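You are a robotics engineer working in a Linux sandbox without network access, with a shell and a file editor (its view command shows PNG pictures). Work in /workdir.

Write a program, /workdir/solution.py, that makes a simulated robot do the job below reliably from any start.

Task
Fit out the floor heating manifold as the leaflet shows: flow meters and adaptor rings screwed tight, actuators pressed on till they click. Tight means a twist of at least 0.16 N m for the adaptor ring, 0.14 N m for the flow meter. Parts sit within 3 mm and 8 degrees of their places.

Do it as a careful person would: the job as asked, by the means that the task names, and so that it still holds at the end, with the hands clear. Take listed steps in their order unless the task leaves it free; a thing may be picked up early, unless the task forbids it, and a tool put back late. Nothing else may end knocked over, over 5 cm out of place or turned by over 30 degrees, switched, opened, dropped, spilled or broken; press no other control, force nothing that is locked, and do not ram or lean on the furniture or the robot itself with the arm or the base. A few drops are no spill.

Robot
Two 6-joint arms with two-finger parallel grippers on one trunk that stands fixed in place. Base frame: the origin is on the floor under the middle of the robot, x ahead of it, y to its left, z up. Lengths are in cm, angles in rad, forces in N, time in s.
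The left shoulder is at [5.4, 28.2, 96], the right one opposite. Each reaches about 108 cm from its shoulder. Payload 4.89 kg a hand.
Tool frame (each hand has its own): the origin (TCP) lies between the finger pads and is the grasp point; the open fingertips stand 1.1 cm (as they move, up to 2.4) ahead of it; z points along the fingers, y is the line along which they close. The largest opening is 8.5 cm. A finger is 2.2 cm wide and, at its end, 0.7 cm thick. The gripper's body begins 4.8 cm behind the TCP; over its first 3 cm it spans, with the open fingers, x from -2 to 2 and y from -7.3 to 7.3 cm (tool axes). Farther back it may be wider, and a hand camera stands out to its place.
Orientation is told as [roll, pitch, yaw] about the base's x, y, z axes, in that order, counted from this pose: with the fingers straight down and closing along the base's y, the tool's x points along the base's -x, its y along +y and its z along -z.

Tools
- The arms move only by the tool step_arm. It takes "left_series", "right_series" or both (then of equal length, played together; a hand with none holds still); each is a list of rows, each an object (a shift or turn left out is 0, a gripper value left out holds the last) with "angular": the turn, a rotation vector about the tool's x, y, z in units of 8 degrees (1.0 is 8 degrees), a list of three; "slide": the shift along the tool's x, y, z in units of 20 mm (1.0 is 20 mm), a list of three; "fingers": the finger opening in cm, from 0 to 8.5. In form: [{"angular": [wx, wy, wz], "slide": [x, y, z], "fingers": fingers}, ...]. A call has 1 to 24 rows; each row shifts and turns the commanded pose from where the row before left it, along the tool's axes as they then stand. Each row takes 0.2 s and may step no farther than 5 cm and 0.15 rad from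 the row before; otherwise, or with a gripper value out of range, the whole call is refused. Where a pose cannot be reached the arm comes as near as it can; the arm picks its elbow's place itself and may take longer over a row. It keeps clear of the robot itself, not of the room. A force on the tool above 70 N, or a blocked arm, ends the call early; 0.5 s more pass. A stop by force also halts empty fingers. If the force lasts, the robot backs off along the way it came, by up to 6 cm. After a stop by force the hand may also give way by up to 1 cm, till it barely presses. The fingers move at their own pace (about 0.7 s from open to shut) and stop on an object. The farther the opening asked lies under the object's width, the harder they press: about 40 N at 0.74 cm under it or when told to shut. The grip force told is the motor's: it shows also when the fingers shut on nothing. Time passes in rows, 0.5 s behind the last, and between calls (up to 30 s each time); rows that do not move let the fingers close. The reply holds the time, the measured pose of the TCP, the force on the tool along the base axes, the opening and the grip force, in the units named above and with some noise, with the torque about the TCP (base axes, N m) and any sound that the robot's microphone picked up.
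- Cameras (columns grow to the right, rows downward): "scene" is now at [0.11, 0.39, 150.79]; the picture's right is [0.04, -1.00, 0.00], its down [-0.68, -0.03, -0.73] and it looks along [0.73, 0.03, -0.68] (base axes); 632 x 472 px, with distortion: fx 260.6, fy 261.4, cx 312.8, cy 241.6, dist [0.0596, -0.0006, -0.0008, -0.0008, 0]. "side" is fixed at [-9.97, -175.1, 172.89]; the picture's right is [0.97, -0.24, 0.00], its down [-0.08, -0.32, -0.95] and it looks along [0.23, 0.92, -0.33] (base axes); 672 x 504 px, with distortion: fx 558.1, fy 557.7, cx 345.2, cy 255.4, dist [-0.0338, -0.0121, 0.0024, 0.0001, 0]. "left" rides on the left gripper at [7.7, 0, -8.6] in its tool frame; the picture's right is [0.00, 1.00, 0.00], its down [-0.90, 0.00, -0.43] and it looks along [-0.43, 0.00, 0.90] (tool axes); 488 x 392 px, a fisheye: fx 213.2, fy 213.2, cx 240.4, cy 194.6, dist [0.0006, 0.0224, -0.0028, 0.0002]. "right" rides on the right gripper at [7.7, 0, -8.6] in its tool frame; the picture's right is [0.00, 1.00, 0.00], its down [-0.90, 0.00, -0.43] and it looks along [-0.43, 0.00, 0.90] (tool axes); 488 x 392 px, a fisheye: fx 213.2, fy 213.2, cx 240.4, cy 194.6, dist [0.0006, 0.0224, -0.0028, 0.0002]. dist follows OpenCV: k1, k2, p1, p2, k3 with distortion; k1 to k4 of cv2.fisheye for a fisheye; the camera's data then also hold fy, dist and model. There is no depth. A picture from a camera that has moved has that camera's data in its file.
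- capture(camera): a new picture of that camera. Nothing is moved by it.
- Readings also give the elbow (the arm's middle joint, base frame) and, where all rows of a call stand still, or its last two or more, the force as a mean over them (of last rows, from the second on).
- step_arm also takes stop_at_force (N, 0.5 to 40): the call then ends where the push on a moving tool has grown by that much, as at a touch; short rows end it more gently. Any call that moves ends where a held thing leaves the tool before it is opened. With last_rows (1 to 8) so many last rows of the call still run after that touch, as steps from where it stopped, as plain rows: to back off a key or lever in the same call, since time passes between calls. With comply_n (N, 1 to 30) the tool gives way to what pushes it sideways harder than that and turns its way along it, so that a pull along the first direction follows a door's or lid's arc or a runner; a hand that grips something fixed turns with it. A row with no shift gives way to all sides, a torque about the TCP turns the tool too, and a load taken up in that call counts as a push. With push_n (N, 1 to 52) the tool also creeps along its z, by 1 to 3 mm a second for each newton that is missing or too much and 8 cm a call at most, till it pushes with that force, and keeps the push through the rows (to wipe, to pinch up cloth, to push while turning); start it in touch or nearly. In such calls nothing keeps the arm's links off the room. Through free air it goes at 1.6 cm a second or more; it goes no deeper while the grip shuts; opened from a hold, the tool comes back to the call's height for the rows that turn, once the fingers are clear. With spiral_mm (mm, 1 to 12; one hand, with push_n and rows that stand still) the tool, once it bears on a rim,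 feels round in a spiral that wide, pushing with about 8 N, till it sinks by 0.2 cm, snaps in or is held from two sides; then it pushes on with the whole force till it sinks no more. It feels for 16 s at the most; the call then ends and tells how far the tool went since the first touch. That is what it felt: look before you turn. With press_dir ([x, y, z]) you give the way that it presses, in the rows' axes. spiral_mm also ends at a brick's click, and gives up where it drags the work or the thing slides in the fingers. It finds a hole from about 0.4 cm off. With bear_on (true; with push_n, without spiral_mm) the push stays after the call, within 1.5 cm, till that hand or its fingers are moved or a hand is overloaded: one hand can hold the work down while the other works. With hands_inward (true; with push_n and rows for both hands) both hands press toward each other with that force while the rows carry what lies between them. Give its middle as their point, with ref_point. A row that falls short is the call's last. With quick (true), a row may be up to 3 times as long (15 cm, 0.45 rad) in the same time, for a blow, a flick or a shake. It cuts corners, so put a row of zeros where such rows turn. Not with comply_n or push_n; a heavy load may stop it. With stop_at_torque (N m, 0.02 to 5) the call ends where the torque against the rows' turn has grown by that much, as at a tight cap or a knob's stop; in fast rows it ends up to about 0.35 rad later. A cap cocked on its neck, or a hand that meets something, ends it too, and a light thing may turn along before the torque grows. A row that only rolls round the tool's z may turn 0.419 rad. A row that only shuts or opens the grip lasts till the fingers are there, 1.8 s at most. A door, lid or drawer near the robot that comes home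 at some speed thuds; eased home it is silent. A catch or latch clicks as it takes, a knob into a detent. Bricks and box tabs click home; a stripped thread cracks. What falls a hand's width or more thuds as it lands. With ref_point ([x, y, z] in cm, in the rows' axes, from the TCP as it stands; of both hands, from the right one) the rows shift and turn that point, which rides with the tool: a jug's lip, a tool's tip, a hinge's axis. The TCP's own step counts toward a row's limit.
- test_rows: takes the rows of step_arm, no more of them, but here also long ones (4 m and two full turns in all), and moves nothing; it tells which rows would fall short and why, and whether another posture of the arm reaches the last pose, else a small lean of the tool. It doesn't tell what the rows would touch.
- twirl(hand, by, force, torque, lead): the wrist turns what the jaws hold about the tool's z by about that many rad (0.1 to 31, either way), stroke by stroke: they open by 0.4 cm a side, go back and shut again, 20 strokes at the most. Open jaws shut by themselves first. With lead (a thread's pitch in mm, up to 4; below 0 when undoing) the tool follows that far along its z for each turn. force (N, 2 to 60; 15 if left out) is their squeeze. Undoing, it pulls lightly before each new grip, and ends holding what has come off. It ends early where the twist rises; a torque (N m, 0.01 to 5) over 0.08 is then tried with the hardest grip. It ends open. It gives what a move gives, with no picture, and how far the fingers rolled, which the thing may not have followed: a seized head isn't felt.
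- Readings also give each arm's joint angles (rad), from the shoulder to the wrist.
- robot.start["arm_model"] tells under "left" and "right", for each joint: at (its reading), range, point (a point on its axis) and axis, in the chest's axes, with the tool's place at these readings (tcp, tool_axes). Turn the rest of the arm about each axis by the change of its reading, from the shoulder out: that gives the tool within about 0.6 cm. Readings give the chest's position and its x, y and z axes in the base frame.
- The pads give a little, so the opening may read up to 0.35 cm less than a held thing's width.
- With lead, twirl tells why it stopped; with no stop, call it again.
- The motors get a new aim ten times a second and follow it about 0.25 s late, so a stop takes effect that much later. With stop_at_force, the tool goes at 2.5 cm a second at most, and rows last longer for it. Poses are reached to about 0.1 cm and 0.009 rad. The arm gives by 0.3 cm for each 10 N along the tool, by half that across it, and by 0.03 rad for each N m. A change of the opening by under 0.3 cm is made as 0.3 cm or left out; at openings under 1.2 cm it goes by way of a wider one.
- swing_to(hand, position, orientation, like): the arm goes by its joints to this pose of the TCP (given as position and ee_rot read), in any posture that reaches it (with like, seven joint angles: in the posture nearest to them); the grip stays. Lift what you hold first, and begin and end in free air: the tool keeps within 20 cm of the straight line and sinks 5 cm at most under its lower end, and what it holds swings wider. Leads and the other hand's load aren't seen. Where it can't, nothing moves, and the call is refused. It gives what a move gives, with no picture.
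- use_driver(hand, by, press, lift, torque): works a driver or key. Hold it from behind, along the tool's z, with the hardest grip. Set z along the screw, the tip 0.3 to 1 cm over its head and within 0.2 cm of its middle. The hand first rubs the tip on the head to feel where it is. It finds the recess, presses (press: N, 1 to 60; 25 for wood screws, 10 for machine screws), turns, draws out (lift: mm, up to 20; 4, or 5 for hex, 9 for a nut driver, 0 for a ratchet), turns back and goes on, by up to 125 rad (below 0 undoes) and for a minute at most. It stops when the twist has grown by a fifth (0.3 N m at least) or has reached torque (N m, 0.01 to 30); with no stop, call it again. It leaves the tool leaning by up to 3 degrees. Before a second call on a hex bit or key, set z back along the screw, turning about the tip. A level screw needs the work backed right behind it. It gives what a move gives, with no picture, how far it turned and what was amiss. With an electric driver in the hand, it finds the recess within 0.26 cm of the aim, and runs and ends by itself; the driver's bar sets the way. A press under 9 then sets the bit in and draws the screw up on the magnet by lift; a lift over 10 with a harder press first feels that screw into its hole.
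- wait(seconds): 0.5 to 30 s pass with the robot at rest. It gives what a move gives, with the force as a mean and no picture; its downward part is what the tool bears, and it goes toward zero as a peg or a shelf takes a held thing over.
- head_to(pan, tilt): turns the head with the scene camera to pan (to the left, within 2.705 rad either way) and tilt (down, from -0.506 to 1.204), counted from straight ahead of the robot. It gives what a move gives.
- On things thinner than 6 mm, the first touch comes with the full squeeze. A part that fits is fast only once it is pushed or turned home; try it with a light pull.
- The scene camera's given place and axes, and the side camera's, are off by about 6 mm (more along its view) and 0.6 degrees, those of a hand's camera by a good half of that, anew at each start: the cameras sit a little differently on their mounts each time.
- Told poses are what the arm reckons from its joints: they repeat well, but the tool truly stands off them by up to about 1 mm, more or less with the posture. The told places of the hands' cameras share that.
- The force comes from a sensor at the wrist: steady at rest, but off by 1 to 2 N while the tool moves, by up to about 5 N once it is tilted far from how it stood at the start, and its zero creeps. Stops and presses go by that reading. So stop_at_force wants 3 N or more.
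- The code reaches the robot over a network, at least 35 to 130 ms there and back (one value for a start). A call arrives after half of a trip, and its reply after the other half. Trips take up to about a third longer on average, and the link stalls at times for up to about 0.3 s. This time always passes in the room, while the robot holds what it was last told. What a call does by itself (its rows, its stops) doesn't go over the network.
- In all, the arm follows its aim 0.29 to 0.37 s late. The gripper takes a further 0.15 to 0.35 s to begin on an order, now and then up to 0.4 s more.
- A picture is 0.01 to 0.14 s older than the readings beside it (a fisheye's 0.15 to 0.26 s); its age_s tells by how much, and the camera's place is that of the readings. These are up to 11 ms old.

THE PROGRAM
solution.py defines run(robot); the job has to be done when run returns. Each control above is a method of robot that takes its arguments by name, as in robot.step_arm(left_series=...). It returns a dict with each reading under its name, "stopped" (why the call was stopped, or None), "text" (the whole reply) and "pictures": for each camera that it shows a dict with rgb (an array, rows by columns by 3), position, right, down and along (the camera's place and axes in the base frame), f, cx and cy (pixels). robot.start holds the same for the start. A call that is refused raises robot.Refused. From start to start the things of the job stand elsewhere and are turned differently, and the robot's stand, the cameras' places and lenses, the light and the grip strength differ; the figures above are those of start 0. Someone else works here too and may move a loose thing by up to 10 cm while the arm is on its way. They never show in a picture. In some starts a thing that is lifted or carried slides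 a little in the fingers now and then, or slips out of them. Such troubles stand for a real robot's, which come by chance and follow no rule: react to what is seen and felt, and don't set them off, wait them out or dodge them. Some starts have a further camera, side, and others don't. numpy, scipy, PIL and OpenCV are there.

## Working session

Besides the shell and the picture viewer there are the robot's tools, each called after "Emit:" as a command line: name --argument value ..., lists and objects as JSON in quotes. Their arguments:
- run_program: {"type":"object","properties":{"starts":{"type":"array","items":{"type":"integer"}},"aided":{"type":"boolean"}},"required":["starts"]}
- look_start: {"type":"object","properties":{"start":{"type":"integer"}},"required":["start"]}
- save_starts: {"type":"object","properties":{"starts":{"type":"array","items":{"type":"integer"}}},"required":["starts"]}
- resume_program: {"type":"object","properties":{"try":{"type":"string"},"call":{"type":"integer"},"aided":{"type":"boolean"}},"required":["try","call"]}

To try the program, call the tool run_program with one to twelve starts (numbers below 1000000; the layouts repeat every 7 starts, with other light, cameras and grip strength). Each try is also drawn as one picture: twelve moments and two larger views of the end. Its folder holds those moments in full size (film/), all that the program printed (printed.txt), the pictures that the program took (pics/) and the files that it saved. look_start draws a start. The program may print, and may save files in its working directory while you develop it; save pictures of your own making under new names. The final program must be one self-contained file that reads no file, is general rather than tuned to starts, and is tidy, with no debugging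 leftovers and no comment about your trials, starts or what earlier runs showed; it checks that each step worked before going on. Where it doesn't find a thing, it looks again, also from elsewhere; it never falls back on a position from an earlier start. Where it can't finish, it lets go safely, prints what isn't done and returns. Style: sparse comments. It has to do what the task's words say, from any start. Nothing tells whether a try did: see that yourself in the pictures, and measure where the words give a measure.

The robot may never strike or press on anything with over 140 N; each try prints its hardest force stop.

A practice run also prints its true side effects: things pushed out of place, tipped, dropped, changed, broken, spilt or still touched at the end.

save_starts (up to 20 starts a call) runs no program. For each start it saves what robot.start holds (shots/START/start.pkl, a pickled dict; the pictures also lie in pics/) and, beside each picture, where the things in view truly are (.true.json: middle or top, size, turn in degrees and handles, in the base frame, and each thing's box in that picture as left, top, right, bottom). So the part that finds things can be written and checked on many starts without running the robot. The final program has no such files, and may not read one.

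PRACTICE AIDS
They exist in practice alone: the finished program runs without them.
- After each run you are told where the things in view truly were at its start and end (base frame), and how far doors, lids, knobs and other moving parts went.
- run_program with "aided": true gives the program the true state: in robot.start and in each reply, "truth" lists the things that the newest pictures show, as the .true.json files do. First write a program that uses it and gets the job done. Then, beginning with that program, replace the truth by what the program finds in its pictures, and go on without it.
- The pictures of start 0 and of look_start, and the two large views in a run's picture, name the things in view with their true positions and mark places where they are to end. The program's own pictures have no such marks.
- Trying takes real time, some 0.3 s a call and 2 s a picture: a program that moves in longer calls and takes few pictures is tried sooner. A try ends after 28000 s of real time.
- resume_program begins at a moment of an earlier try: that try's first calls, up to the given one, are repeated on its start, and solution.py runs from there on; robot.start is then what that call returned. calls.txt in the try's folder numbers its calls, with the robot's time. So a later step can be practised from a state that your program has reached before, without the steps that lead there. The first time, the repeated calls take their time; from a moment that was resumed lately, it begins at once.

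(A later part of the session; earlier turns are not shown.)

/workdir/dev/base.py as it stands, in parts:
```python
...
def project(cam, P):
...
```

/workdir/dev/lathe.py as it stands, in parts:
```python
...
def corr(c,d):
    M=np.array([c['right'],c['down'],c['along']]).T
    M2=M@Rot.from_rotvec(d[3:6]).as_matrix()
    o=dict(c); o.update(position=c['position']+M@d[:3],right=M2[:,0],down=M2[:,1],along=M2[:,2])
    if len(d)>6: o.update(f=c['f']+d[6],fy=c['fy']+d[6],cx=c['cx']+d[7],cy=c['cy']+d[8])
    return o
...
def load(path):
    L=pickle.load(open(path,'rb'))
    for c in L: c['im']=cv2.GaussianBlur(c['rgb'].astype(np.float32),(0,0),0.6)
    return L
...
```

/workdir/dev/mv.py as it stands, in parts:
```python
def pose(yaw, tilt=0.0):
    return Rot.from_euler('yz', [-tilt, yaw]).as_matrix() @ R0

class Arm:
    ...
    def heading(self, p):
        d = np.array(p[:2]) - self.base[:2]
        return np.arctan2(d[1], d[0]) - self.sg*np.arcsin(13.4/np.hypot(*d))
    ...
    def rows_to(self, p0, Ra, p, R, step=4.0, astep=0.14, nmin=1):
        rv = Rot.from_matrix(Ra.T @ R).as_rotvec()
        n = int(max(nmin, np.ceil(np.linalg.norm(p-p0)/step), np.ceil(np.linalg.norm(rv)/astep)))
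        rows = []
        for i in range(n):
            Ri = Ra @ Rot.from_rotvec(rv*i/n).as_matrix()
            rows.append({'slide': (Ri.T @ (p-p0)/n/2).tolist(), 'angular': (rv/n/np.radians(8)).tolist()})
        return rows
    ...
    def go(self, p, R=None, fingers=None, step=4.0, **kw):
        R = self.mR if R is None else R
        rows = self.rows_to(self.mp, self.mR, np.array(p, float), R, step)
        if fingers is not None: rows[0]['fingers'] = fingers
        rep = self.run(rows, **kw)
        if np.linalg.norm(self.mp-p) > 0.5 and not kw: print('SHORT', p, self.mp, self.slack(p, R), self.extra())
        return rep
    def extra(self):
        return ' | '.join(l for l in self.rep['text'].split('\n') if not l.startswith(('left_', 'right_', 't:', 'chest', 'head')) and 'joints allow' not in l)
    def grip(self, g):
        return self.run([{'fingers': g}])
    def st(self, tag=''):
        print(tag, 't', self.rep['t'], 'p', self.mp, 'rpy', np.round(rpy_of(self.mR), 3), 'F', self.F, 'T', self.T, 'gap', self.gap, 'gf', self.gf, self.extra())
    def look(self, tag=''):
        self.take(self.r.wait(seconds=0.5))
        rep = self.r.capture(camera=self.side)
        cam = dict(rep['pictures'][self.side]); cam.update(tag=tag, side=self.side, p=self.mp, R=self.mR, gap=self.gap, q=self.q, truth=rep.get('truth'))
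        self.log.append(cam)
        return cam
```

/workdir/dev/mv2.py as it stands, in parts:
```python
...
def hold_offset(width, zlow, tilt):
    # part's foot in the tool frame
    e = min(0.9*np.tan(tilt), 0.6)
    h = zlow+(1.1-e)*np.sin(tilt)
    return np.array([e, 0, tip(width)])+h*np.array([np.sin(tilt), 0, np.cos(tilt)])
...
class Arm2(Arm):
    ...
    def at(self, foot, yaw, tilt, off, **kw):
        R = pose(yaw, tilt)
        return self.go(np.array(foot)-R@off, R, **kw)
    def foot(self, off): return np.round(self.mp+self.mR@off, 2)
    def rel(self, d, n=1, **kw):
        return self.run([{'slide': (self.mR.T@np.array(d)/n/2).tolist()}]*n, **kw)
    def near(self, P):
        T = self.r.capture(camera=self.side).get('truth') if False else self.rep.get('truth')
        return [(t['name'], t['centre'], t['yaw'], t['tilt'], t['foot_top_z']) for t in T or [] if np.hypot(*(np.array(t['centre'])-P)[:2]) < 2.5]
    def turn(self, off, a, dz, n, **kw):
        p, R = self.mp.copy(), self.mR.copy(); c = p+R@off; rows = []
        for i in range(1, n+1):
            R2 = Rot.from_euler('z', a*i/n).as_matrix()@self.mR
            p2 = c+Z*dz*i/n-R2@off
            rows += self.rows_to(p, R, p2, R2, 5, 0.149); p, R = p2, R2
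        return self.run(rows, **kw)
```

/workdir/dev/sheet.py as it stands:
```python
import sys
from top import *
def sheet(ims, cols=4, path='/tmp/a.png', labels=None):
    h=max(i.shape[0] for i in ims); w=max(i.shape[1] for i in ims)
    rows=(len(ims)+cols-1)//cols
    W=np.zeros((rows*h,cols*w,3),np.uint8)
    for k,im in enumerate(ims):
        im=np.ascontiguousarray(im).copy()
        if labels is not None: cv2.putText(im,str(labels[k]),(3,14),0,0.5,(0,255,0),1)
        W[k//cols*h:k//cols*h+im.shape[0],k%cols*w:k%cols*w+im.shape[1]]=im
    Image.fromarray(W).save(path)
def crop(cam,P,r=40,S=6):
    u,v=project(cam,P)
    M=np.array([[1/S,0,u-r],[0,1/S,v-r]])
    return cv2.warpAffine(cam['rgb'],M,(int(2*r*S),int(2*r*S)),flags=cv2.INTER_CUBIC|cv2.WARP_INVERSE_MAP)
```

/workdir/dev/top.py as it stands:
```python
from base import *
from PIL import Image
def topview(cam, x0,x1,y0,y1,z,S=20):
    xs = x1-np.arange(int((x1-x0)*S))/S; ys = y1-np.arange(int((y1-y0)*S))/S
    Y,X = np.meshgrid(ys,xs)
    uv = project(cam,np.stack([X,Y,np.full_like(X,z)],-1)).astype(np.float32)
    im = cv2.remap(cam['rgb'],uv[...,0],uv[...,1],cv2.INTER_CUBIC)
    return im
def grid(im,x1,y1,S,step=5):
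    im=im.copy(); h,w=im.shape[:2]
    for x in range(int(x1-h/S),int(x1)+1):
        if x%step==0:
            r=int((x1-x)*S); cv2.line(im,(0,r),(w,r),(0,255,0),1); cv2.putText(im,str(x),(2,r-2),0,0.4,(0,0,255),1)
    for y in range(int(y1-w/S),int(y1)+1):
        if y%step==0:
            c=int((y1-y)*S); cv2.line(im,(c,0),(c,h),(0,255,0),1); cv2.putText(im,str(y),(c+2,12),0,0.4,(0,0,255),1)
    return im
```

View /tmp/a.png

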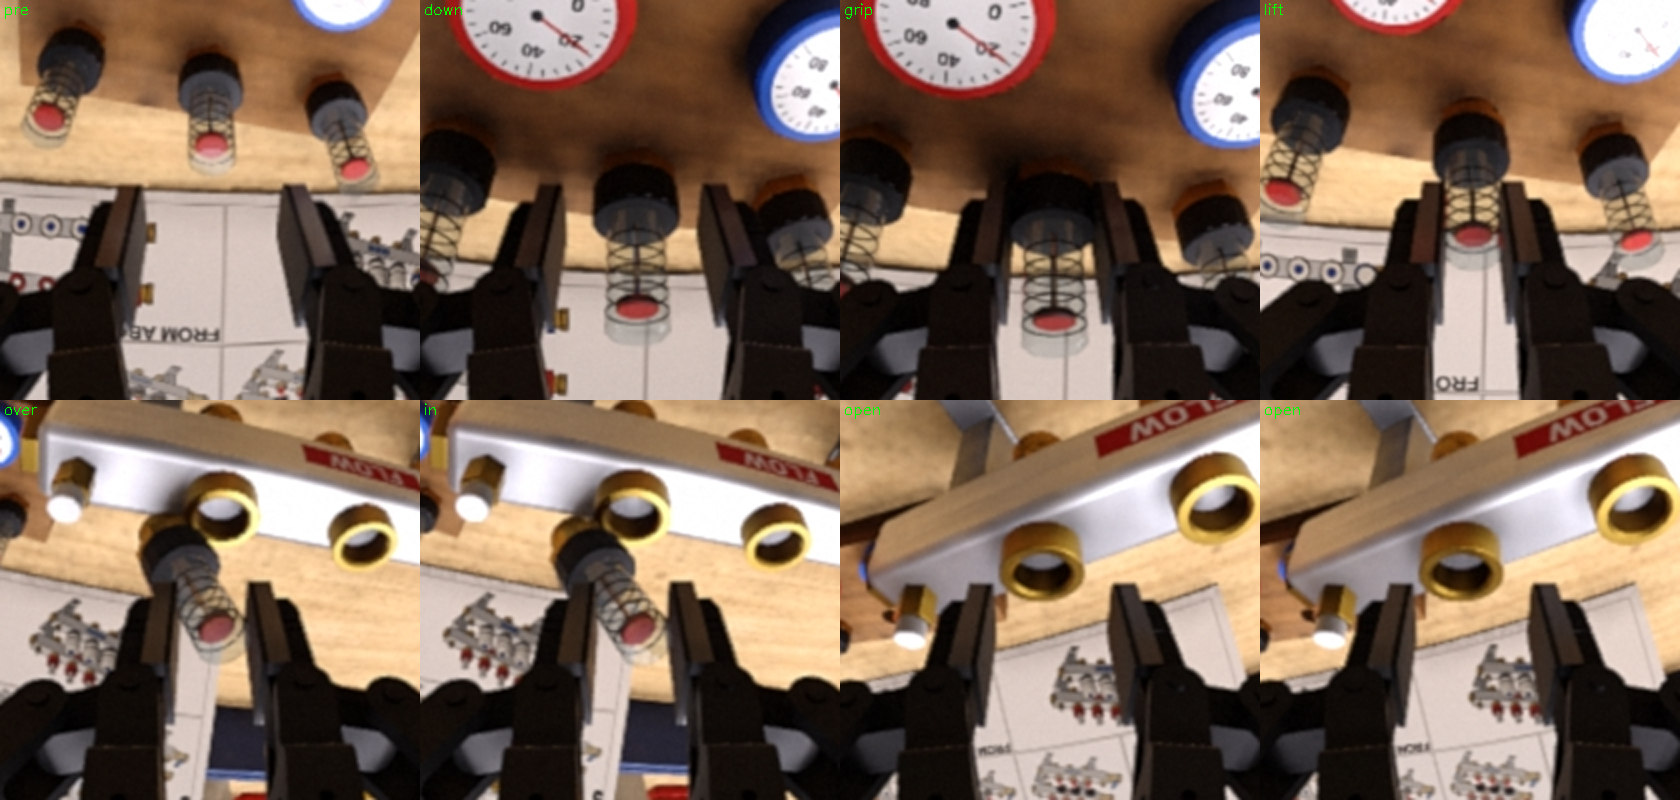

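```bash
cd /workdir/dev; cat > ex4.py <<'EOF'
def run(robot):
    np.set_printoptions(suppress=True)
    R = Arm2(robot,'right'); L = Arm2(robot,'left')
    L.go([55,45,110])
    src = np.array([98.75,-24.27,75.6]); dst = np.array([90.41,-7.47,85.2])
    tilt = 0.3; off = hold_offset(2.4, 1.5, tilt)
    y0 = R.heading(src); y1 = R.heading(dst)
    R.at(src+Z*10, y0, tilt, off, fingers=3.2)
    R.at(src+Z*6, y0, tilt, off)
    R.at(src, y0, tilt, off, step=1.5); R.st('down')
    R.grip(0); R.st('grip')
    for i in range(10):
        R.rel([0,0,0.25]); print(R.foot(off), R.F, R.T, R.gap, R.gf, R.extra())
    R.look('lift'); print(R.near(src))
    R.rel([0,0,10],4); R.look('lift'); print(R.near(src), R.foot(off), R.gap)
    R.go([60,-12,105], pose(0))
    L.go([60,25,112], pose(-1.57,0))
    L.go([60,8,109], pose(-1.57,1.1)); L.look('a')
    R.go([60,-12,105], pose(1.57)); L.look('b')
    R.go([60,-12,105], pose(-1.57)); L.look('c')
    print(R.gap)
    for c,y in zip(L.log,(0,1.57,-1.57)): c['other']=(np.array([60,-12,105.]),pose(y))
    pickle.dump(R.log+L.log, open('log.pkl','wb'))
EOF
cat base.py mv.py mv2.py ex4.py > ../solution.py
```

```text
(no output)
```

Emit:
run_program --starts '[0]' --aided true

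```text
start 0: the program ran to its end; ended at 41 s after 31 calls; force stops 0; side effects: uf meter1 is still touched; picture: runs/005_start0/film.png
truly, at the start (base frame, cm): valve insert middle [72.6, 37.0, 75.5], turned -69.0 degrees; locking collar middle [80.4, -22.7, 75.1], turned -83.0 degrees; valve insert middle [64.1, 27.3, 75.5], turned -83.0 degrees; locking collar middle [73.1, -26.3, 75.1], turned -100.0 degrees; valve insert middle [73.1, 10.7, 75.5], turned -54.0 degrees; locking collar middle [68.3, -33.7, 75.1], turned -51.0 degrees; red thermometer middle [92.7, -26.7, 76.2], turned -101.0 degrees; blue thermometer middle [94.0, -19.9, 76.2], turned -101.0 degrees; adaptor ring middle [73.2, 43.7, 74.9], turned -122.0 degrees; zone actuator middle [94.7, 29.6, 76.6], turned -71.0 degrees; flow meter middle [99.8, -18.9, 78.8], turned -101.0 degrees; adaptor ring middle [72.0, 26.7, 74.9], turned -103.0 degrees; zone actuator middle [90.1, 36.6, 76.6], turned -111.0 degrees; flow meter middle [98.8, -24.3, 78.8], turned -101.0 degrees; adaptor ring middle [81.3, 19.7, 74.9], turned -63.0 degrees; zone actuator middle [86.3, 29.2, 76.6], turned -91.0 degrees
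truly, at the end (base frame, cm): valve insert middle [72.6, 37.0, 75.5], turned -69.0 degrees; locking collar middle [80.4, -22.7, 75.1], turned -83.0 degrees; valve insert middle [64.1, 27.3, 75.5], turned -83.0 degrees; locking collar middle [73.1, -26.3, 75.1], turned -100.0 degrees; valve insert middle [73.1, 10.7, 75.5], turned -54.0 degrees; locking collar middle [68.3, -33.7, 75.1], turned -51.0 degrees; red thermometer middle [92.7, -26.7, 76.2], turned -101.0 degrees; blue thermometer middle [94.0, -19.9, 76.2], turned -101.0 degrees; adaptor ring middle [73.2, 43.7, 74.9], turned -122.0 degrees; zone actuator middle [94.7, 29.6, 76.6], turned -71.0 degrees; flow meter middle [99.8, -18.9, 78.8], turned -101.0 degrees; adaptor ring middle [72.0, 26.7, 74.9], turned -103.0 degrees; zone actuator middle [90.1, 36.6, 76.6], turned -111.0 degrees; flow meter middle [60.2, -12.2, 103.8], turned 168.0 degrees; adaptor ring middle [81.3, 19.7, 74.9], turned -63.0 degrees; zone actuator middle [86.3, 29.2, 76.6], turned -91.0 degrees
down t 7.6 p [ 98.288 -24.334  79.776] rpy [-0.004 -0.309  0.04 ] F [-0.2  0.1  1.4] T [-0.02  0.05 -0.02] gap 3.2 gf 0.1 
grip t 8.9 p [ 98.278 -24.314  79.716] rpy [ 0.005 -0.3    0.038] F [-0.1  0.7  0.2] T [-0.07 -0.03 -0.04] gap 2.48 gf 39.7 
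[ 98.72 -24.3   75.85] [ 0.3  0.1 -1.5] [ 0.01  0.02 -0.04] 2.48 39.9 
[ 98.72 -24.3   76.03] [ 0.   0.  -1.7] [-0.01 -0.01 -0.03] 2.48 40.0 
[ 98.71 -24.29  76.33] [ 0.   0.5 -1.7] [-0.05 -0.01 -0.06] 2.48 39.8 
[ 98.73 -24.3   76.61] [-0.2  0.1 -1.8] [-0.01 -0.04 -0.03] 2.48 39.8 
[ 98.72 -24.28  76.82] [-0.2 -0.2 -1.5] [ 0.01 -0.01 -0.02] 2.48 39.8 
[ 98.71 -24.28  77.1 ] [ 0.   0.  -1.3] [ 0.02  0.01 -0.03] 2.48 40.0 
[ 98.72 -24.27  77.36] [ 0.1  0.  -1. ] [-0.03  0.02 -0.01] 2.48 39.4 
[ 98.72 -24.3   77.57] [ 0.3  0.1 -1.6] [-0.01  0.03 -0.04] 2.48 39.8 
[ 98.72 -24.3   77.87] [-0.2  0.3 -1.2] [-0.03 -0.04 -0.07] 2.48 39.3 
[ 98.63 -24.3   78.12] [-0.1 -0.2 -1.3] [ 0.02 -0.02 -0.03] 2.48 39.7 
[('flow meter', [98.7, -24.4, 81.3], -101.0, 0, [78.1, 84.5])]
[('flow meter', [98.7, -24.4, 91.3], -101.0, 0, [88.1, 94.5])] [ 98.65 -24.29  88.08] 2.48
2.48
```

```bash
cd /workdir/dev; cat > grip0.py <<'EOF'
from lathe import *
L=load('../runs/005_start0/log.pkl')[2:]
dL=np.array([0.33,0.0,0.43,-0.002,0.002,-0.007])
ims=[]
for c,(ax,offs) in zip(L,[(0,(1,-1.9)),(1,(0,1.9)),(1,(0,-1.9))]):
    c=corr(c,dL); p,R=c['other']
    S=25; a=np.arange(-13*S,13*S)/S; z=np.arange(-24*S,6*S)/S
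    A,Zz=np.meshgrid(a,z); P=np.zeros(A.shape+(3,)); P[...,ax]=A; P[...,2]=Zz
    if ax==1: P[...,0]=np.sign((R.T@(c['position']-p))[0])*1.2
    uv=project(c,p+P@R.T).astype(np.float32)
    im=cv2.remap(c['rgb'],uv[...,0],uv[...,1],cv2.INTER_CUBIC); im=(255*(im/255.)**.55).astype(np.uint8)
    for k in range(-12,13,2): cv2.line(im,((k+13)*S,0),((k+13)*S,30*S),(0,160,0),1); cv2.putText(im,str(k),((k+13)*S+2,30*S-4),0,.4,(255,0,0),1)
    for k in range(-24,6,2): cv2.line(im,(0,(k+24)*S),(26*S,(k+24)*S),(0,160,0),1); cv2.putText(im,str(k),(2,(k+24)*S-2),0,.4,(255,0,0),1)
    ims.append(im); print(R.T@(c['position']-p))
sheet(ims,3)
EOF
python3 grip0.py
```

```text
[-0.372408 30.721901 -1.072724]
[-30.72219578  -0.35794321  -1.072757  ]
[30.72158674  0.40687255 -1.072757  ]
```

View /tmp/a.png

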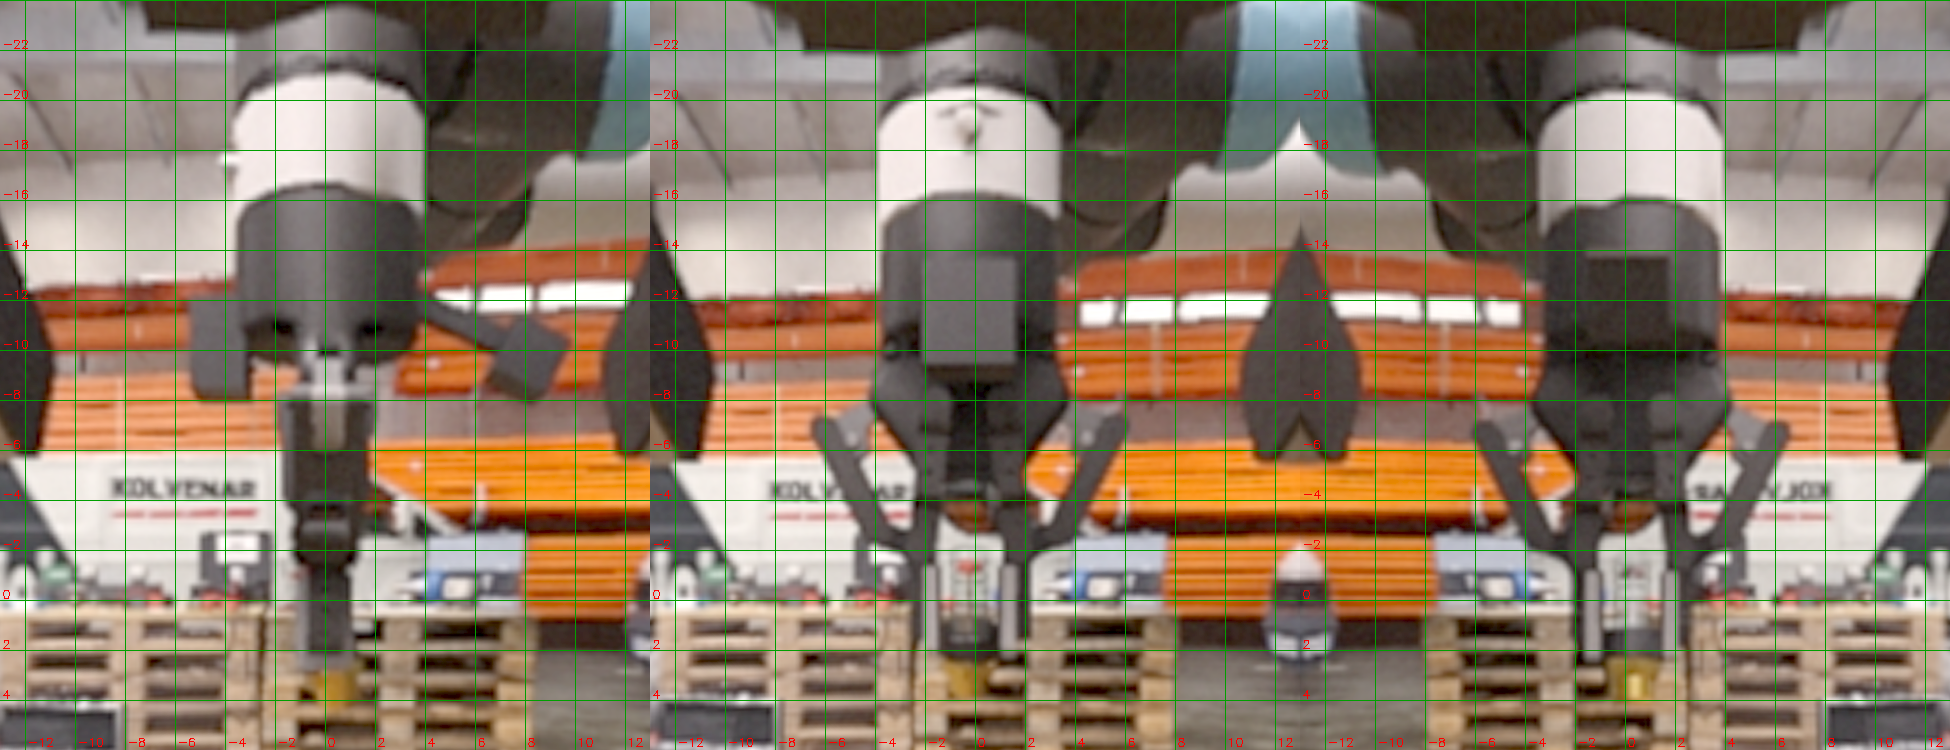

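```bash
cd /workdir/dev
cat > ex5.py <<'EOF'
def run(robot):
    np.set_printoptions(suppress=True)
    R = Arm2(robot,'right'); L = Arm2(robot,'left')
    L.go([55,45,110])
    src = np.array([98.75,-24.27,75.6]); dst = np.array([90.41,-7.47,85.2])
    tilt = 0.3; off = hold_offset(2.4, 1.5, tilt)
    y0 = R.heading(src); y1 = R.heading(dst)
    R.at(src+Z*10, y0, tilt, off, fingers=3.2)
    R.at(src+Z*6, y0, tilt, off)
    R.at(src, y0, tilt, off, step=1.5)
    R.grip(0)
    R.rel([0,0,2],4); R.rel([0,0,11],4); R.st('up')
    if R.gap < 2.3: return
    R.at(dst+Z*1.5, y1, tilt, off)
    R.at(dst+Z*0.3, y1, tilt, off);  R.look('over'); R.st('over'); F0=R.F
    N = lambda: [t[1:] for t in R.near(dst)]
    for i in range(14):
        R.rel([0,0,-0.1]); print(R.foot(off), R.F, R.T, R.extra(), N())
        if R.F[2]-F0[2] > 5: break
    R.look('in')
    R.turn(off, 0.8, 0, 6); R.st('back'); print(N())
    for s in range(7):
        for i in range(4):
            R.turn(off, -0.4, -0.01, 4); print(s, R.foot(off), R.F, R.T, R.extra(), N())
            if R.T[2] > 0.2: break
        else:
            R.grip(3.2); R.turn(off, 1.6, 0, 12); R.grip(0); R.st('regrip'); continue
        break
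    R.grip(3.2); R.look('end'); print(R.near(dst))
    R.rel([0,0,6],3); R.look('end')
    pickle.dump(R.log+L.log, open('log.pkl','wb'))
EOF
cat base.py mv.py mv2.py ex5.py > ../solution.py
```

```text
(no output)
```

Emit:
run_program --starts '[0]' --aided true

```text
start 0: the program ran to its end; ended at 117 s after 79 calls; force stops 0; side effects: none; picture: runs/006_start0/film.png
truly, at the start (base frame, cm): valve insert middle [72.6, 37.0, 75.5], turned -69.0 degrees; locking collar middle [80.4, -22.7, 75.1], turned -83.0 degrees; valve insert middle [64.1, 27.3, 75.5], turned -83.0 degrees; locking collar middle [73.1, -26.3, 75.1], turned -100.0 degrees; valve insert middle [73.1, 10.7, 75.5], turned -54.0 degrees; locking collar middle [68.3, -33.7, 75.1], turned -51.0 degrees; red thermometer middle [92.7, -26.7, 76.2], turned -101.0 degrees; blue thermometer middle [94.0, -19.9, 76.2], turned -101.0 degrees; adaptor ring middle [73.2, 43.7, 74.9], turned -122.0 degrees; zone actuator middle [94.7, 29.6, 76.6], turned -71.0 degrees; flow meter middle [99.8, -18.9, 78.8], turned -101.0 degrees; adaptor ring middle [72.0, 26.7, 74.9], turned -103.0 degrees; zone actuator middle [90.1, 36.6, 76.6], turned -111.0 degrees; flow meter middle [98.8, -24.3, 78.8], turned -101.0 degrees; adaptor ring middle [81.3, 19.7, 74.9], turned -63.0 degrees; zone actuator middle [86.3, 29.2, 76.6], turned -91.0 degrees
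truly, at the end (base frame, cm): valve insert middle [72.6, 37.0, 75.5], turned -69.0 degrees; locking collar middle [80.4, -22.7, 75.1], turned -83.0 degrees; valve insert middle [64.1, 27.3, 75.5], turned -83.0 degrees; locking collar middle [73.1, -26.3, 75.1], turned -100.0 degrees; valve insert middle [73.1, 10.7, 75.5], turned -54.0 degrees; locking collar middle [68.3, -33.7, 75.1], turned -51.0 degrees; red thermometer middle [92.7, -26.7, 76.2], turned -101.0 degrees; blue thermometer middle [94.0, -19.9, 76.2], turned -101.0 degrees; adaptor ring middle [73.2, 43.7, 74.9], turned -122.0 degrees; zone actuator middle [94.7, 29.6, 76.6], turned -71.0 degrees; flow meter middle [99.8, -18.9, 78.8], turned -101.0 degrees; adaptor ring middle [72.0, 26.7, 74.9], turned -103.0 degrees; zone actuator middle [90.1, 36.6, 76.6], turned -111.0 degrees; flow meter middle [90.5, -7.5, 87.6], turned -9.0 degrees; adaptor ring middle [81.3, 19.7, 74.9], turned -63.0 degrees; zone actuator middle [86.3, 29.2, 76.6], turned -91.0 degrees
])]
2 [90.27 -7.39 84.46] [ 5.2  1.  -0.4] [0.   0.09 0.04]  [([90.5, -7.5, 87.8], -1.0, 0, [84.6, 91.0])]
regrip t 63.0 p [90.088 -7.994 88.566] rpy [-0.007 -0.309  1.045] F [ 4.9 -3.1 -0.5] T [-0.12 -0.29 -0.15] gap 2.48 gf 40.1 
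3 [90.3  -7.56 84.45] [ 5.3 -2.1 -1. ] [ 0.03  0.03 -0.07]  [([90.5, -7.5, 87.7], -25.0, 0, [84.5, 90.9])]
3 [90.25 -7.51 84.42] [ 6.3 -1.4 -0.3] [ 0.1  -0.14  0.  ]  [([90.5, -7.5, 87.7], -47.0, 0, [84.5, 90.9])]
3 [90.25 -7.44 84.42] [ 5.9 -1.  -0.5] [ 0.01 -0.22  0.01]  [([90.5, -7.5, 87.7], -70.0, 0, [84.5, 90.9])]
3 [90.25 -7.36 84.39] [ 7.2  1.4 -0.8] [ 0.   -0.11  0.03]  [([90.5, -7.5, 87.7], -93.0, 0, [84.5, 90.9])]
regrip t 75.3 p [90.068 -7.994 88.636] rpy [-0.012 -0.304  1.04 ] F [ 6.9 -4.5 -0.6] T [ 0.   -0.18 -0.08] gap 2.48 gf 39.7 
4 [90.31 -7.57 84.49] [ 8.5 -4.6 -0.7] [-0.06 -0.16 -0.03]  [([90.5, -7.5, 87.7], -117.0, 0, [84.5, 90.9])]
4 [90.24 -7.52 84.45] [ 5.  -4.6 -0.4] [ 0.08 -0.12 -0.03]  [([90.5, -7.5, 87.7], -140.0, 0, [84.5, 90.9])]
4 [90.24 -7.44 84.45] [ 6.9 -0.9  0.1] [0.02 0.06 0.03]  [([90.5, -7.5, 87.7], -163.0, 0, [84.5, 90.9])]
4 [90.25 -7.38 84.44] [ 6.6 -0.4 -0.6] [-0.03 -0.13  0.  ]  [([90.5, -7.5, 87.7], 174.0, 0, [84.5, 90.9])]
regrip t 87.3 p [90.048 -7.964 88.686] rpy [-0.014 -0.302  1.047] F [ 7.2 -4.  -0.4] T [-0.1  -0.22 -0.11] gap 2.44 gf 39.6 
5 [90.32 -7.56 84.55] [ 5.2 -5.  -0.9] [ 0.03 -0.13 -0.03]  [([90.5, -7.5, 87.7], 151.0, 0, [84.5, 90.9])]
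5 [90.26 -7.52 84.52] [ 5.4 -2.4 -0.2] [-0.21 -0.17 -0.02]  [([90.5, -7.5, 87.7], 128.0, 0, [84.5, 90.9])]
5 [90.23 -7.47 84.51] [ 6.4 -1.2 -0.5] [-0.23 -0.16  0.01]  [([90.5, -7.5, 87.7], 105.0, 0, [84.4, 90.9])]
5 [90.24 -7.39 84.5 ] [ 8.6  1.2 -0.7] [-0.07  0.03  0.01]  [([90.5, -7.5, 87.6], 83.0, 0, [84.4, 90.8])]
regrip t 99.4 p [90.098 -7.924 88.736] rpy [-0.014 -0.297  1.042] F [ 6.3 -2.  -0.8] T [-0.07 -0.21 -0.1 ] gap 2.44 gf 39.8 
6 [90.34 -7.56 84.56] [ 5.7 -2.2 -1.2] [ 0.05 -0.23 -0.06]  [([90.5, -7.5, 87.6], 59.0, 0, [84.4, 90.8])]
6 [90.32 -7.49 84.56] [ 7.7 -2.9 -0.8] [ 0.15  0.05 -0.01]  [([90.5, -7.5, 87.6], 37.0, 0, [84.4, 90.8])]
6 [90.3  -7.44 84.54] [ 4.3 -1.6 -0.3] [ 0.06  0.07 -0.01]  [([90.5, -7.5, 87.6], 14.0, 0, [84.4, 90.8])]
6 [90.29 -7.41 84.53] [ 4.7  1.5 -0.3] [-0.04  0.    0.03]  [([90.5, -7.5, 87.6], -9.0, 0, [84.4, 90.8])]
regrip t 111.3 p [90.138 -7.894 88.736] rpy [-0.017 -0.3    1.051] F [ 4.4 -2.1 -0.4] T [-0.01 -0.2  -0.05] gap 2.48 gf 39.6 
[('flow meter', [90.5, -7.5, 87.6], -9.0, 0, [84.4, 90.8])]
```

```bash
cd /workdir/dev; head -28 ../runs/006_start0/printed.txt | cut -c1-150; tail -8 ../runs/006_start0/calls.txt
```

```text
up t 11.8 p [ 98.208 -24.334  92.686] rpy [ 0.005 -0.299  0.038] F [ 0.1 -0.1 -1.7] T [ 0.02 -0.02 -0.05] gap 2.48 gf 40.0 
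over t 15.4 p [89.898 -7.554 89.606] rpy [-0.005 -0.297  0.243] F [-0.4 -0.2 -0.9] T [ 0.04 -0.03 -0.03] gap 2.48 gf 39.8 
[90.33 -7.48 85.36] [-0.4  0.  -1.3] [ 0.03 -0.07 -0.02]  [([90.4, -7.5, 88.6], -89.0, 0, [85.4, 91.8])]
[90.34 -7.48 85.25] [ 0.3 -0.3 -0.8] [ 0.06  0.05 -0.01]  [([90.4, -7.5, 88.5], -89.0, 0, [85.3, 91.7])]
[90.35 -7.47 85.13] [ 0.1  0.4 -1.4] [-0.04  0.01 -0.04]  [([90.4, -7.5, 88.3], -89.0, 0, [85.1, 91.6])]
[90.35 -7.47 85.14] [ 0.   0.4 -1.3] [-0.04  0.   -0.05]  [([90.4, -7.5, 88.4], -89.0, 0, [85.1, 91.6])]
[90.36 -7.49 85.  ] [-0.4  0.2 -0.6] [-0.02 -0.02 -0.02]  [([90.4, -7.6, 88.2], -89.0, 0, [85.0, 91.4])]
[90.36 -7.48 84.92] [ 0.1 -0.2 -0.8] [ 0.1  -0.04 -0.01]  [([90.5, -7.5, 88.1], -89.0, 0, [84.9, 91.3])]
[90.38 -7.46 84.79] [ 0.3 -0.1 -0.8] [ 0.05  0.06 -0.01]  [([90.5, -7.5, 88.0], -89.0, 0, [84.8, 91.2])]
[90.38 -7.47 84.66] [ 0.9  0.6 -0.6] [ 0.02 -0.02 -0.02]  [([90.5, -7.5, 87.9], -89.0, 0, [84.7, 91.1])]
[90.38 -7.47 84.66] [-0.2  0.2  2.4] [ 0.02  0.   -0.02]  [([90.5, -7.5, 87.9], -89.0, 0, [84.7, 91.1])]
[90.38 -7.47 84.66] [-0.2  0.3  4.4] [-0.01  0.02 -0.02]  [([90.5, -7.5, 87.9], -89.0, 0, [84.7, 91.1])]
back t 27.0 p [90.168 -7.864 88.706] rpy [-0.002 -0.301  1.031] F [ 0.4 -0.1  2.7] T [ 0.12  0.02 -0.41] gap 2.48 gf 39.7 
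[([90.5, -7.5, 87.9], -86.0, 0, [84.7, 91.1])]
0 [90.4  -7.49 84.57] [4.1 0.6 1.7] [ 0.07  0.07 -0.01]  [([90.5, -7.5, 87.9], -108.0, 0, [84.7, 91.1])]
0 [90.38 -7.45 84.54] [ 1.4 -0.2  2.5] [0.08 0.13 0.01]  [([90.5, -7.5, 87.9], -131.0, 0, [84.7, 91.1])]
0 [90.39 -7.47 84.53] [4.6 1.  2.5] [0.01 0.08 0.  ]  [([90.5, -7.5, 87.8], -154.0, 0, [84.6, 91.0])]
0 [90.42 -7.46 84.53] [5.8 3.2 2.1] [0.07 0.14 0.04]  [([90.5, -7.5, 87.8], -177.0, 0, [84.6, 91.0])]
regrip t 39.4 p [90.138 -7.924 88.616] rpy [-0.005 -0.303  1.04 ] F [ 1.1 -1.4  0.2] T [ 0.01 -0.14 -0.11] gap 2.48 gf 39.3 
1 [90.33 -7.51 84.45] [ 4.2 -0.1  0.5] [ 0.1  -0.02 -0.02]  [([90.5, -7.5, 87.8], 160.0, 0, [84.6, 91.0])]
1 [90.33 -7.49 84.44] [ 5.3  0.7 -0.8] [0.04 0.   0.02]  [([90.5, -7.5, 87.8], 138.0, 0, [84.6, 91.0])]
1 [90.32 -7.43 84.41] [4.7 0.3 0.2] [ 0.02 -0.08  0.01]  [([90.5, -7.5, 87.8], 115.0, 0, [84.6, 91.0])]
1 [90.31 -7.39 84.42] [ 4.7  2.  -0.7] [-0.02 -0.01  0.03]  [([90.5, -7.5, 87.8], 92.0, 0, [84.6, 91.0])]
regrip t 51.2 p [90.088 -7.984 88.646] rpy [-0.005 -0.302  1.042] F [ 4.7 -2.5 -0.6] T [ 0.04 -0.1  -0.06] gap 2.48 gf 39.9 
2 [90.3  -7.58 84.48] [ 2.8 -1.2 -0.4] [ 0.06 -0.03 -0.02]  [([90.5, -7.5, 87.8], 68.0, 0, [84.6, 91.0])]
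2 [90.26 -7.5  84.46] [ 4.2 -1.3 -0.3] [0.14 0.14 0.03]  [([90.5, -7.5, 87.8], 45.0, 0, [84.6, 91.0])]
2 [90.26 -7.43 84.47] [ 4.9  1.2 -0.4] [0.03 0.07 0.  ]  [([90.5, -7.5, 87.8], 22.0, 0, [84.6, 91.0])]
2 [90.27 -7.39 84.46] [ 5.2  1.  -0.4] [0.   0.09 0.04]  [([90.5, -7.5, 87.8], -1.0, 0, [84.6, 91.0])]
72 110.0 s step_arm
73 111.3 s step_arm
74 113.0 s step_arm
75 114.0 s wait
76 114.1 s capture
77 115.4 s step_arm
78 116.4 s wait
79 116.5 s capture
```

```bash
cd /workdir/dev; cat >> mv2.py <<'EOF'
    def sync(self): self.cp, self.cR = self.mp.copy(), self.mR.copy()
    def path(self, poses, fingers=None, step=4.0, **kw):
        rows = []
        for p, R in poses:
            rows += self.rows_to(self.cp, self.cR, p, R, step, 0.149); self.cp, self.cR = np.array(p), R
        if fingers is not None: rows[0]['fingers'] = fingers
        rep = self.run(rows, **kw)
        if rep['stopped']: self.sync()
        return rep
    def to(self, foot, yaws, tilt, off, **kw):
        return self.path([(np.array(foot)-pose(y, tilt)@off, pose(y, tilt)) for y in np.atleast_1d(yaws)], **kw)
    def tz(self, off):
        return round(self.T[2]-np.cross(self.mR@off*0.4, self.F)[2]/100, 3)
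EOF
cat > ex6.py <<'EOF'
def run(robot):
    np.set_printoptions(suppress=True)
    R = Arm2(robot,'right'); R.sync()
    dst = np.array([90.41,-7.47,84.35])
    tilt = 0.3; off = hold_offset(2.4, 1.5, tilt)
    N = lambda: [(t[1][:2],t[2],t[3],t[4][0]) for t in R.near(dst)]
    R.grip(3.2); R.look(); R.sync(); R.to(dst, 1.05, tilt, off); R.grip(0)
    for s in range(8):
        for y in 1.05-0.4*np.arange(4):
            R.to(dst, y-np.array([.13,.27,.4]), tilt, off)
            if s>2 or y<0: print(s, R.foot(off), R.F, R.tz(off), R.extra(), N())
            if R.tz(off) > 0.1: break
        else:
            dst[2] -= 0.03
            R.grip(3.2); R.to(dst, np.linspace(-0.55,1.05,13)[1:], tilt, off); R.grip(0); continue
        break
    y -= 0.4
    for i in range(8):
        y -= 0.1; R.to(dst, y, tilt, off); print(R.foot(off), R.F, R.tz(off), R.gap, R.extra(), N())
    R.grip(3.2); R.to(dst+Z*7, y, tilt, off); R.look('end'); R.sync()
    def carry(src, dst, w, zlow, tilt, clear, depth, maxf):
        off = hold_offset(w, zlow, tilt); src=np.array(src); dst=np.array(dst)
        y0 = R.heading(src); y1 = R.heading(dst)
        R.to([*src[:2],94], y0, tilt, off, fingers=w+0.9); R.to(src+Z*3, y0, tilt, off); R.look(); R.sync()
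        R.to(src, y0, tilt, off, step=1); R.grip(0); R.st('grip')
        R.to(src+Z*3, y0, tilt, off, step=1); R.to([*src[:2],93], y0, tilt, off); R.to([*dst[:2],93], y1, tilt, off)
        R.to(dst+Z*clear, y1, tilt, off); R.look('over'); R.sync(); R.st('over')
        if R.gap < w-0.3: return
        z = clear; F0 = R.F[2]
        for d in depth:
            z -= d; R.to(dst+Z*z, y1, tilt, off); print(round(z,2), R.foot(off), R.F, R.extra(), [(t[1][:2],t[3],t[4][0]) for t in R.near(dst) if t[0]!='flow meter'])
            if R.F[2]-F0 > maxf: break
        R.look('in'); R.sync(); R.grip(w+0.9); R.look('rel'); print(R.near(dst)); R.sync(); R.to([*dst[:2],94], y1, tilt, off)
    carry([73.07,-26.25,74],[90.41,-7.47,85.2],3.3,0.9,0.3,6.0,[.5,.5,1.5,1,.4,.3,.3]+[.2]*14,40)
    carry([92.7,-26.68,74.6],[90.41,10.5,86.2],3.9,2.15,0.45,0.6,[.4]+[.2]*20,40)
    pickle.dump(R.log, open('log.pkl','wb'))
EOF
cat base.py mv.py mv2.py ex6.py > ../solution.py
```

```text
(no output)
```

Emit:
resume_program --try "006_start0" --call 73 --aided true

```text
start 0: the program ran to its end; ended at 256 s after 126 calls; force stops 0; side effects: none; picture: runs/007_start0/film.png
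truly, at the start (base frame, cm): valve insert middle [72.6, 37.0, 75.5], turned -69.0 degrees; locking collar middle [80.4, -22.7, 75.1], turned -83.0 degrees; valve insert middle [64.1, 27.3, 75.5], turned -83.0 degrees; locking collar middle [73.1, -26.3, 75.1], turned -100.0 degrees; valve insert middle [73.1, 10.7, 75.5], turned -54.0 degrees; locking collar middle [68.3, -33.7, 75.1], turned -51.0 degrees; red thermometer middle [92.7, -26.7, 76.2], turned -101.0 degrees; blue thermometer middle [94.0, -19.9, 76.2], turned -101.0 degrees; adaptor ring middle [73.2, 43.7, 74.9], turned -122.0 degrees; zone actuator middle [94.7, 29.6, 76.6], turned -71.0 degrees; flow meter middle [99.8, -18.9, 78.8], turned -101.0 degrees; adaptor ring middle [72.0, 26.7, 74.9], turned -103.0 degrees; zone actuator middle [90.1, 36.6, 76.6], turned -111.0 degrees; flow meter middle [98.8, -24.3, 78.8], turned -101.0 degrees; adaptor ring middle [81.3, 19.7, 74.9], turned -63.0 degrees; zone actuator middle [86.3, 29.2, 76.6], turned -91.0 degrees
truly, at the end (base frame, cm): valve insert middle [72.6, 37.0, 75.5], turned -69.0 degrees; locking collar middle [80.4, -22.7, 75.1], turned -83.0 degrees; valve insert middle [64.1, 27.3, 75.5], turned -83.0 degrees; locking collar middle [90.5, -7.6, 86.4], turned -88.0 degrees; valve insert middle [73.1, 10.7, 75.5], turned -54.0 degrees; locking collar middle [68.3, -33.7, 75.1], turned -51.0 degrees; red thermometer middle [90.5, 10.4, 85.8], turned -77.0 degrees; blue thermometer middle [94.0, -19.9, 76.2], turned -101.0 degrees; adaptor ring middle [73.2, 43.7, 74.9], turned -122.0 degrees; zone actuator middle [94.7, 29.6, 76.6], turned -71.0 degrees; flow meter middle [99.8, -18.9, 78.8], turned -101.0 degrees; adaptor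 ring middle [72.0, 26.7, 74.9], turned -103.0 degrees; zone actuator middle [90.1, 36.6, 76.6], turned -111.0 degrees; flow meter middle [90.5, -7.5, 87.4], turned -89.0 degrees; adaptor ring middle [81.3, 19.7, 74.9], turned -63.0 degrees; zone actuator middle [86.3, 29.2, 76.6], turned -91.0 degrees
]  [([90.5, -7.6], 1, 85.7)]
0.3 [90.47 -7.46 85.55] [2.9 1.7 0.9]  [([90.4, -7.6], 1, 85.6)]
0.1 [90.46 -7.44 85.31] [2.9 1.4 0.6]  [([90.4, -7.6], 1, 85.3)]
-0.1 [90.45 -7.44 85.29] [4.2 2.7 2.3]  [([90.4, -7.6], 1, 85.3)]
-0.3 [90.45 -7.44 85.29] [3.1 0.6 6.1]  [([90.4, -7.6], 1, 85.3)]
-0.5 [90.46 -7.44 85.28] [3.2 2.3 9.2]  [([90.4, -7.6], 1, 85.3)]
-0.7 [90.46 -7.44 85.27] [ 2.2 -0.2 12.3]  [([90.4, -7.6], 0, 85.3)]
-0.9 [90.46 -7.43 85.26] [-1.2  1.  15.4]  [([90.4, -7.6], 0, 85.3)]
-1.1 [90.47 -7.43 85.26] [-2.2 -1.3 18.6]  [([90.4, -7.6], 0, 85.3)]
-1.3 [90.48 -7.44 85.26] [ 0.3  0.9 21.3]  [([90.4, -7.6], 0, 85.3)]
[('locking collar', [90.5, -7.6, 86.4], -88.0, 0, [85.3, 87.5]), ('flow meter', [90.5, -7.5, 87.4], -89.0, 0, [84.2, 90.6])]
grip t 225.0 p [ 92.158 -26.734  79.276] rpy [-0.003 -0.447  0.016] F [ 0.3  0.7 -0.9] T [-0.07  0.05 -0.08] gap 4.0 gf 39.4 
over t 232.5 p [90.058 10.226 91.406] rpy [-0.002 -0.449  0.412] F [ 0.7 -0.3 -0.7] T [ 0.06  0.1  -0.01] gap 4.0 gf 39.1 
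0.2 [90.36 10.48 86.39] [ 0.2  0.2 -1.2]  [([90.4, 10.4], 0, 86.4)]
-0.0 [90.37 10.48 86.15] [ 0.4 -0.5 -1.1]  [([90.4, 10.4], 0, 86.2)]
-0.2 [90.39 10.46 85.99] [ 0.8 -0.3 -0.9]  [([90.4, 10.4], 0, 86.0)]
-0.4 [90.43 10.51 85.94] [1.  0.7 1.6]  [([90.4, 10.4], 1, 85.9)]
-0.6 [90.44 10.52 85.55] [ 0.8  0.6 -1. ]  [([90.5, 10.4], 0, 85.6)]
-0.8 [90.45 10.52 85.35] [ 0.   0.  -0.8]  [([90.5, 10.4], 0, 85.4)]
-1.0 [90.44 10.51 85.14] [-0.3 -0.1 -1.1]  [([90.5, 10.4], 0, 85.1)]
-1.2 [90.43 10.53 84.99] [ 0.6  0.  -1.1]  [([90.5, 10.4], 0, 85.0)]
-1.4 [90.45 10.51 84.83] [ 2.2  1.4 -0.7]  [([90.5, 10.4], 1, 84.8)]
-1.6 [90.44 10.53 84.7 ] [2.3 1.4 0. ]  [([90.5, 10.4], 1, 84.7)]
-1.8 [90.49 10.51 84.37] [3.2 1.3 0. ]  [([90.5, 10.4], 1, 84.4)]
-2.0 [90.43 10.55 84.19] [2.1 1.7 0.5]  [([90.5, 10.4], 1, 84.2)]
-2.2 [90.42 10.56 84.18] [0.3 2.5 3. ]  [([90.5, 10.4], 1, 84.2)]
-2.4 [90.44 10.55 84.19] [3.8 3.3 5.9]  [([90.5, 10.4], 1, 84.2)]
-2.6 [90.43 10.55 84.19] [0.8 2.5 9.1]  [([90.5, 10.4], 1, 84.2)]
-2.8 [90.43 10.56 84.19] [ 2.8  3.2 11.1]  [([90.5, 10.4], 1, 84.2)]
-3.0 [90.44 10.55 84.19] [ 0.   2.4 14.4]  [([90.5, 10.4], 1, 84.2)]
-3.2 [90.45 10.55 84.19] [ 2.2  2.7 16.3]  [([90.5, 10.4], 1, 84.2)]
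-3.4 [90.46 10.56 84.18] [ 2.   2.5 18.9]  [([90.5, 10.4], 1, 84.2)]
-3.6 [90.48 10.56 84.17] [ 1.6  2.8 21.8]  [([90.5, 10.4], 0, 84.2)]
-3.8 [90.49 10.56 84.18] [ 1.1  2.4 24.7]  [([90.5, 10.4], 0, 84.2)]
[('red thermometer', [90.5, 10.4, 85.8], -77.0, 0, [84.2, 87.5])]
```

```bash
cd /workdir/dev; head -36 ../runs/007_start0/printed.txt | cut -c1-130;  python3 -c "
from sheet import *
L=pickle.load(open('../runs/007_start0/log.pkl','rb'))
sheet([cv2.resize(c['rgb'][130:330,140:350],None,fx=1.7,fy=1.7,interpolation=cv2.INTER_CUBIC) for c in L[:10]],5,'/tmp/a.png',[c['tag'] for c in L])"
```

```text
0 [90.43 -7.46 84.3 ] [ 7.2 -0.5 -0.3] 0.014  [([90.5, -7.5], -101.0, 0, 84.4)]
1 [90.33 -7.42 84.26] [ 9.2 -0.1 -0.2] 0.031  [([90.5, -7.5], 168.0, 0, 84.3)]
2 [90.3  -7.39 84.12] [12.6  1.8 -0.6] 0.055  [([90.5, -7.5], 77.0, 0, 84.3)]
3 [90.32 -7.53 84.27] [ 9.4 -1.5  0.1] -0.077  [([90.5, -7.5], 55.0, 0, 84.3)]
3 [90.28 -7.48 84.25] [10.   0.  -0.7] -0.016  [([90.5, -7.5], 33.0, 0, 84.3)]
3 [90.27 -7.43 84.24] [10.7  0.7 -0.8] -0.024  [([90.5, -7.5], 10.0, 0, 84.3)]
3 [90.3  -7.39 84.21] [13.8  3.8 -1. ] 0.031  [([90.5, -7.5], -13.0, 0, 84.2)]
4 [90.19 -7.62 84.22] [ 8.4 -5.5 -0.5] -0.073  [([90.5, -7.5], -33.0, 0, 84.2)]
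4 [90.11 -7.53 84.21] [ 7.  -2.3 -0.8] -0.003  [([90.5, -7.5], -56.0, 0, 84.2)]
4 [90.12 -7.39 84.19] [ 7.5 -0.6 -0.5] 0.169  [([90.5, -7.5], -77.0, 0, 84.2)]
[90.09 -7.38 84.21] [ 8.2  0.2 -0.3] 0.216 2.44  [([90.5, -7.5], -82.0, 0, 84.2)]
[90.09 -7.33 84.18] [ 8.9  0.7 -1.2] 0.234 2.44  [([90.5, -7.5], -87.0, 0, 84.2)]
[90.05 -7.28 84.18] [ 6.6  2.9 -0.7] 0.451 2.48  [([90.5, -7.5], -89.0, 0, 84.2)]
[89.95 -7.18 84.18] [ 8.2  3.7 -0.4] 0.348 2.48  [([90.5, -7.5], -89.0, 0, 84.2)]
[89.87 -7.06 84.19] [ 4.6  6.3 -0.1] 0.397 2.48  [([90.5, -7.5], -89.0, 0, 84.2)]
[89.83 -6.9  84.2 ] [ 6.8 10.2 -0.7] 0.42 2.44  [([90.5, -7.5], -89.0, 0, 84.2)]
[89.83 -6.84 84.18] [ 6.5 12.3  0. ] 0.559 2.48  [([90.5, -7.5], -89.0, 0, 84.2)]
[89.91 -6.74 84.21] [ 8.  11.9 -0.1] 0.628 2.48  [([90.5, -7.5], -89.0, 0, 84.2)]
grip t 186.4 p [ 72.678 -26.274  77.436] rpy [ 0.005 -0.299  0.035] F [ 0.3 -0.3 -0.3] T [ 0.03  0.08 -0.01] gap 3.41 gf 39.3 
over t 193.4 p [90.098 -7.674 94.806] rpy [ 0.005 -0.299  0.236] F [ 0.  -0.2 -0.7] T [0.02 0.03 0.02] gap 3.41 gf 39.4 
5.5 [90.39 -7.43 90.69] [-0.5  0.  -0.1]  [([90.3, -7.6], 0, 90.7)]
5.0 [90.41 -7.46 90.18] [-0.1  0.  -0.4]  [([90.4, -7.6], 0, 90.2)]
3.5 [90.42 -7.48 88.71] [ 0.  -0.4 -0.7]  [([90.4, -7.6], 1, 88.7)]
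2.5 [90.45 -7.46 87.59] [ 1.4  0.4 -0.1]  [([90.4, -7.6], 1, 87.6)]
2.1 [90.47 -7.46 87.24] [ 0.   0.1 -0.3]  [([90.4, -7.6], 1, 87.3)]
1.8 [90.46 -7.45 86.99] [2.4 1.1 0.1]  [([90.4, -7.5], 1, 87.0)]
1.5 [90.5 -7.5 86.7] [2.9 1.6 0. ]  [([90.5, -7.6], 1, 86.7)]
1.3 [90.49 -7.44 86.57] [2.9 2.  0.6]  [([90.4, -7.6], 1, 86.6)]
1.1 [90.48 -7.45 86.33] [2.8 1.8 0.6]  [([90.4, -7.6], 1, 86.3)]
0.9 [90.48 -7.47 86.08] [3.5 1.2 0.3]  [([90.4, -7.6], 1, 86.1)]
0.7 [90.45 -7.41 85.95] [3.1 1.9 0.9]  [([90.4, -7.5], 1, 86.0)]
0.5 [90.49 -7.5  85.7 ] [1.9 1.6 0.5]  [([90.5, -7.6], 1, 85.7)]
0.3 [90.47 -7.46 85.55] [2.9 1.7 0.9]  [([90.4, -7.6], 1, 85.6)]
0.1 [90.46 -7.44 85.31] [2.9 1.4 0.6]  [([90.4, -7.6], 1, 85.3)]
-0.1 [90.45 -7.44 85.29] [4.2 2.7 2.3]  [([90.4, -7.6], 1, 85.3)]
-0.3 [90.45 -7.44 85.29] [3.1 0.6 6.1]  [([90.4, -7.6], 1, 85.3)]
```

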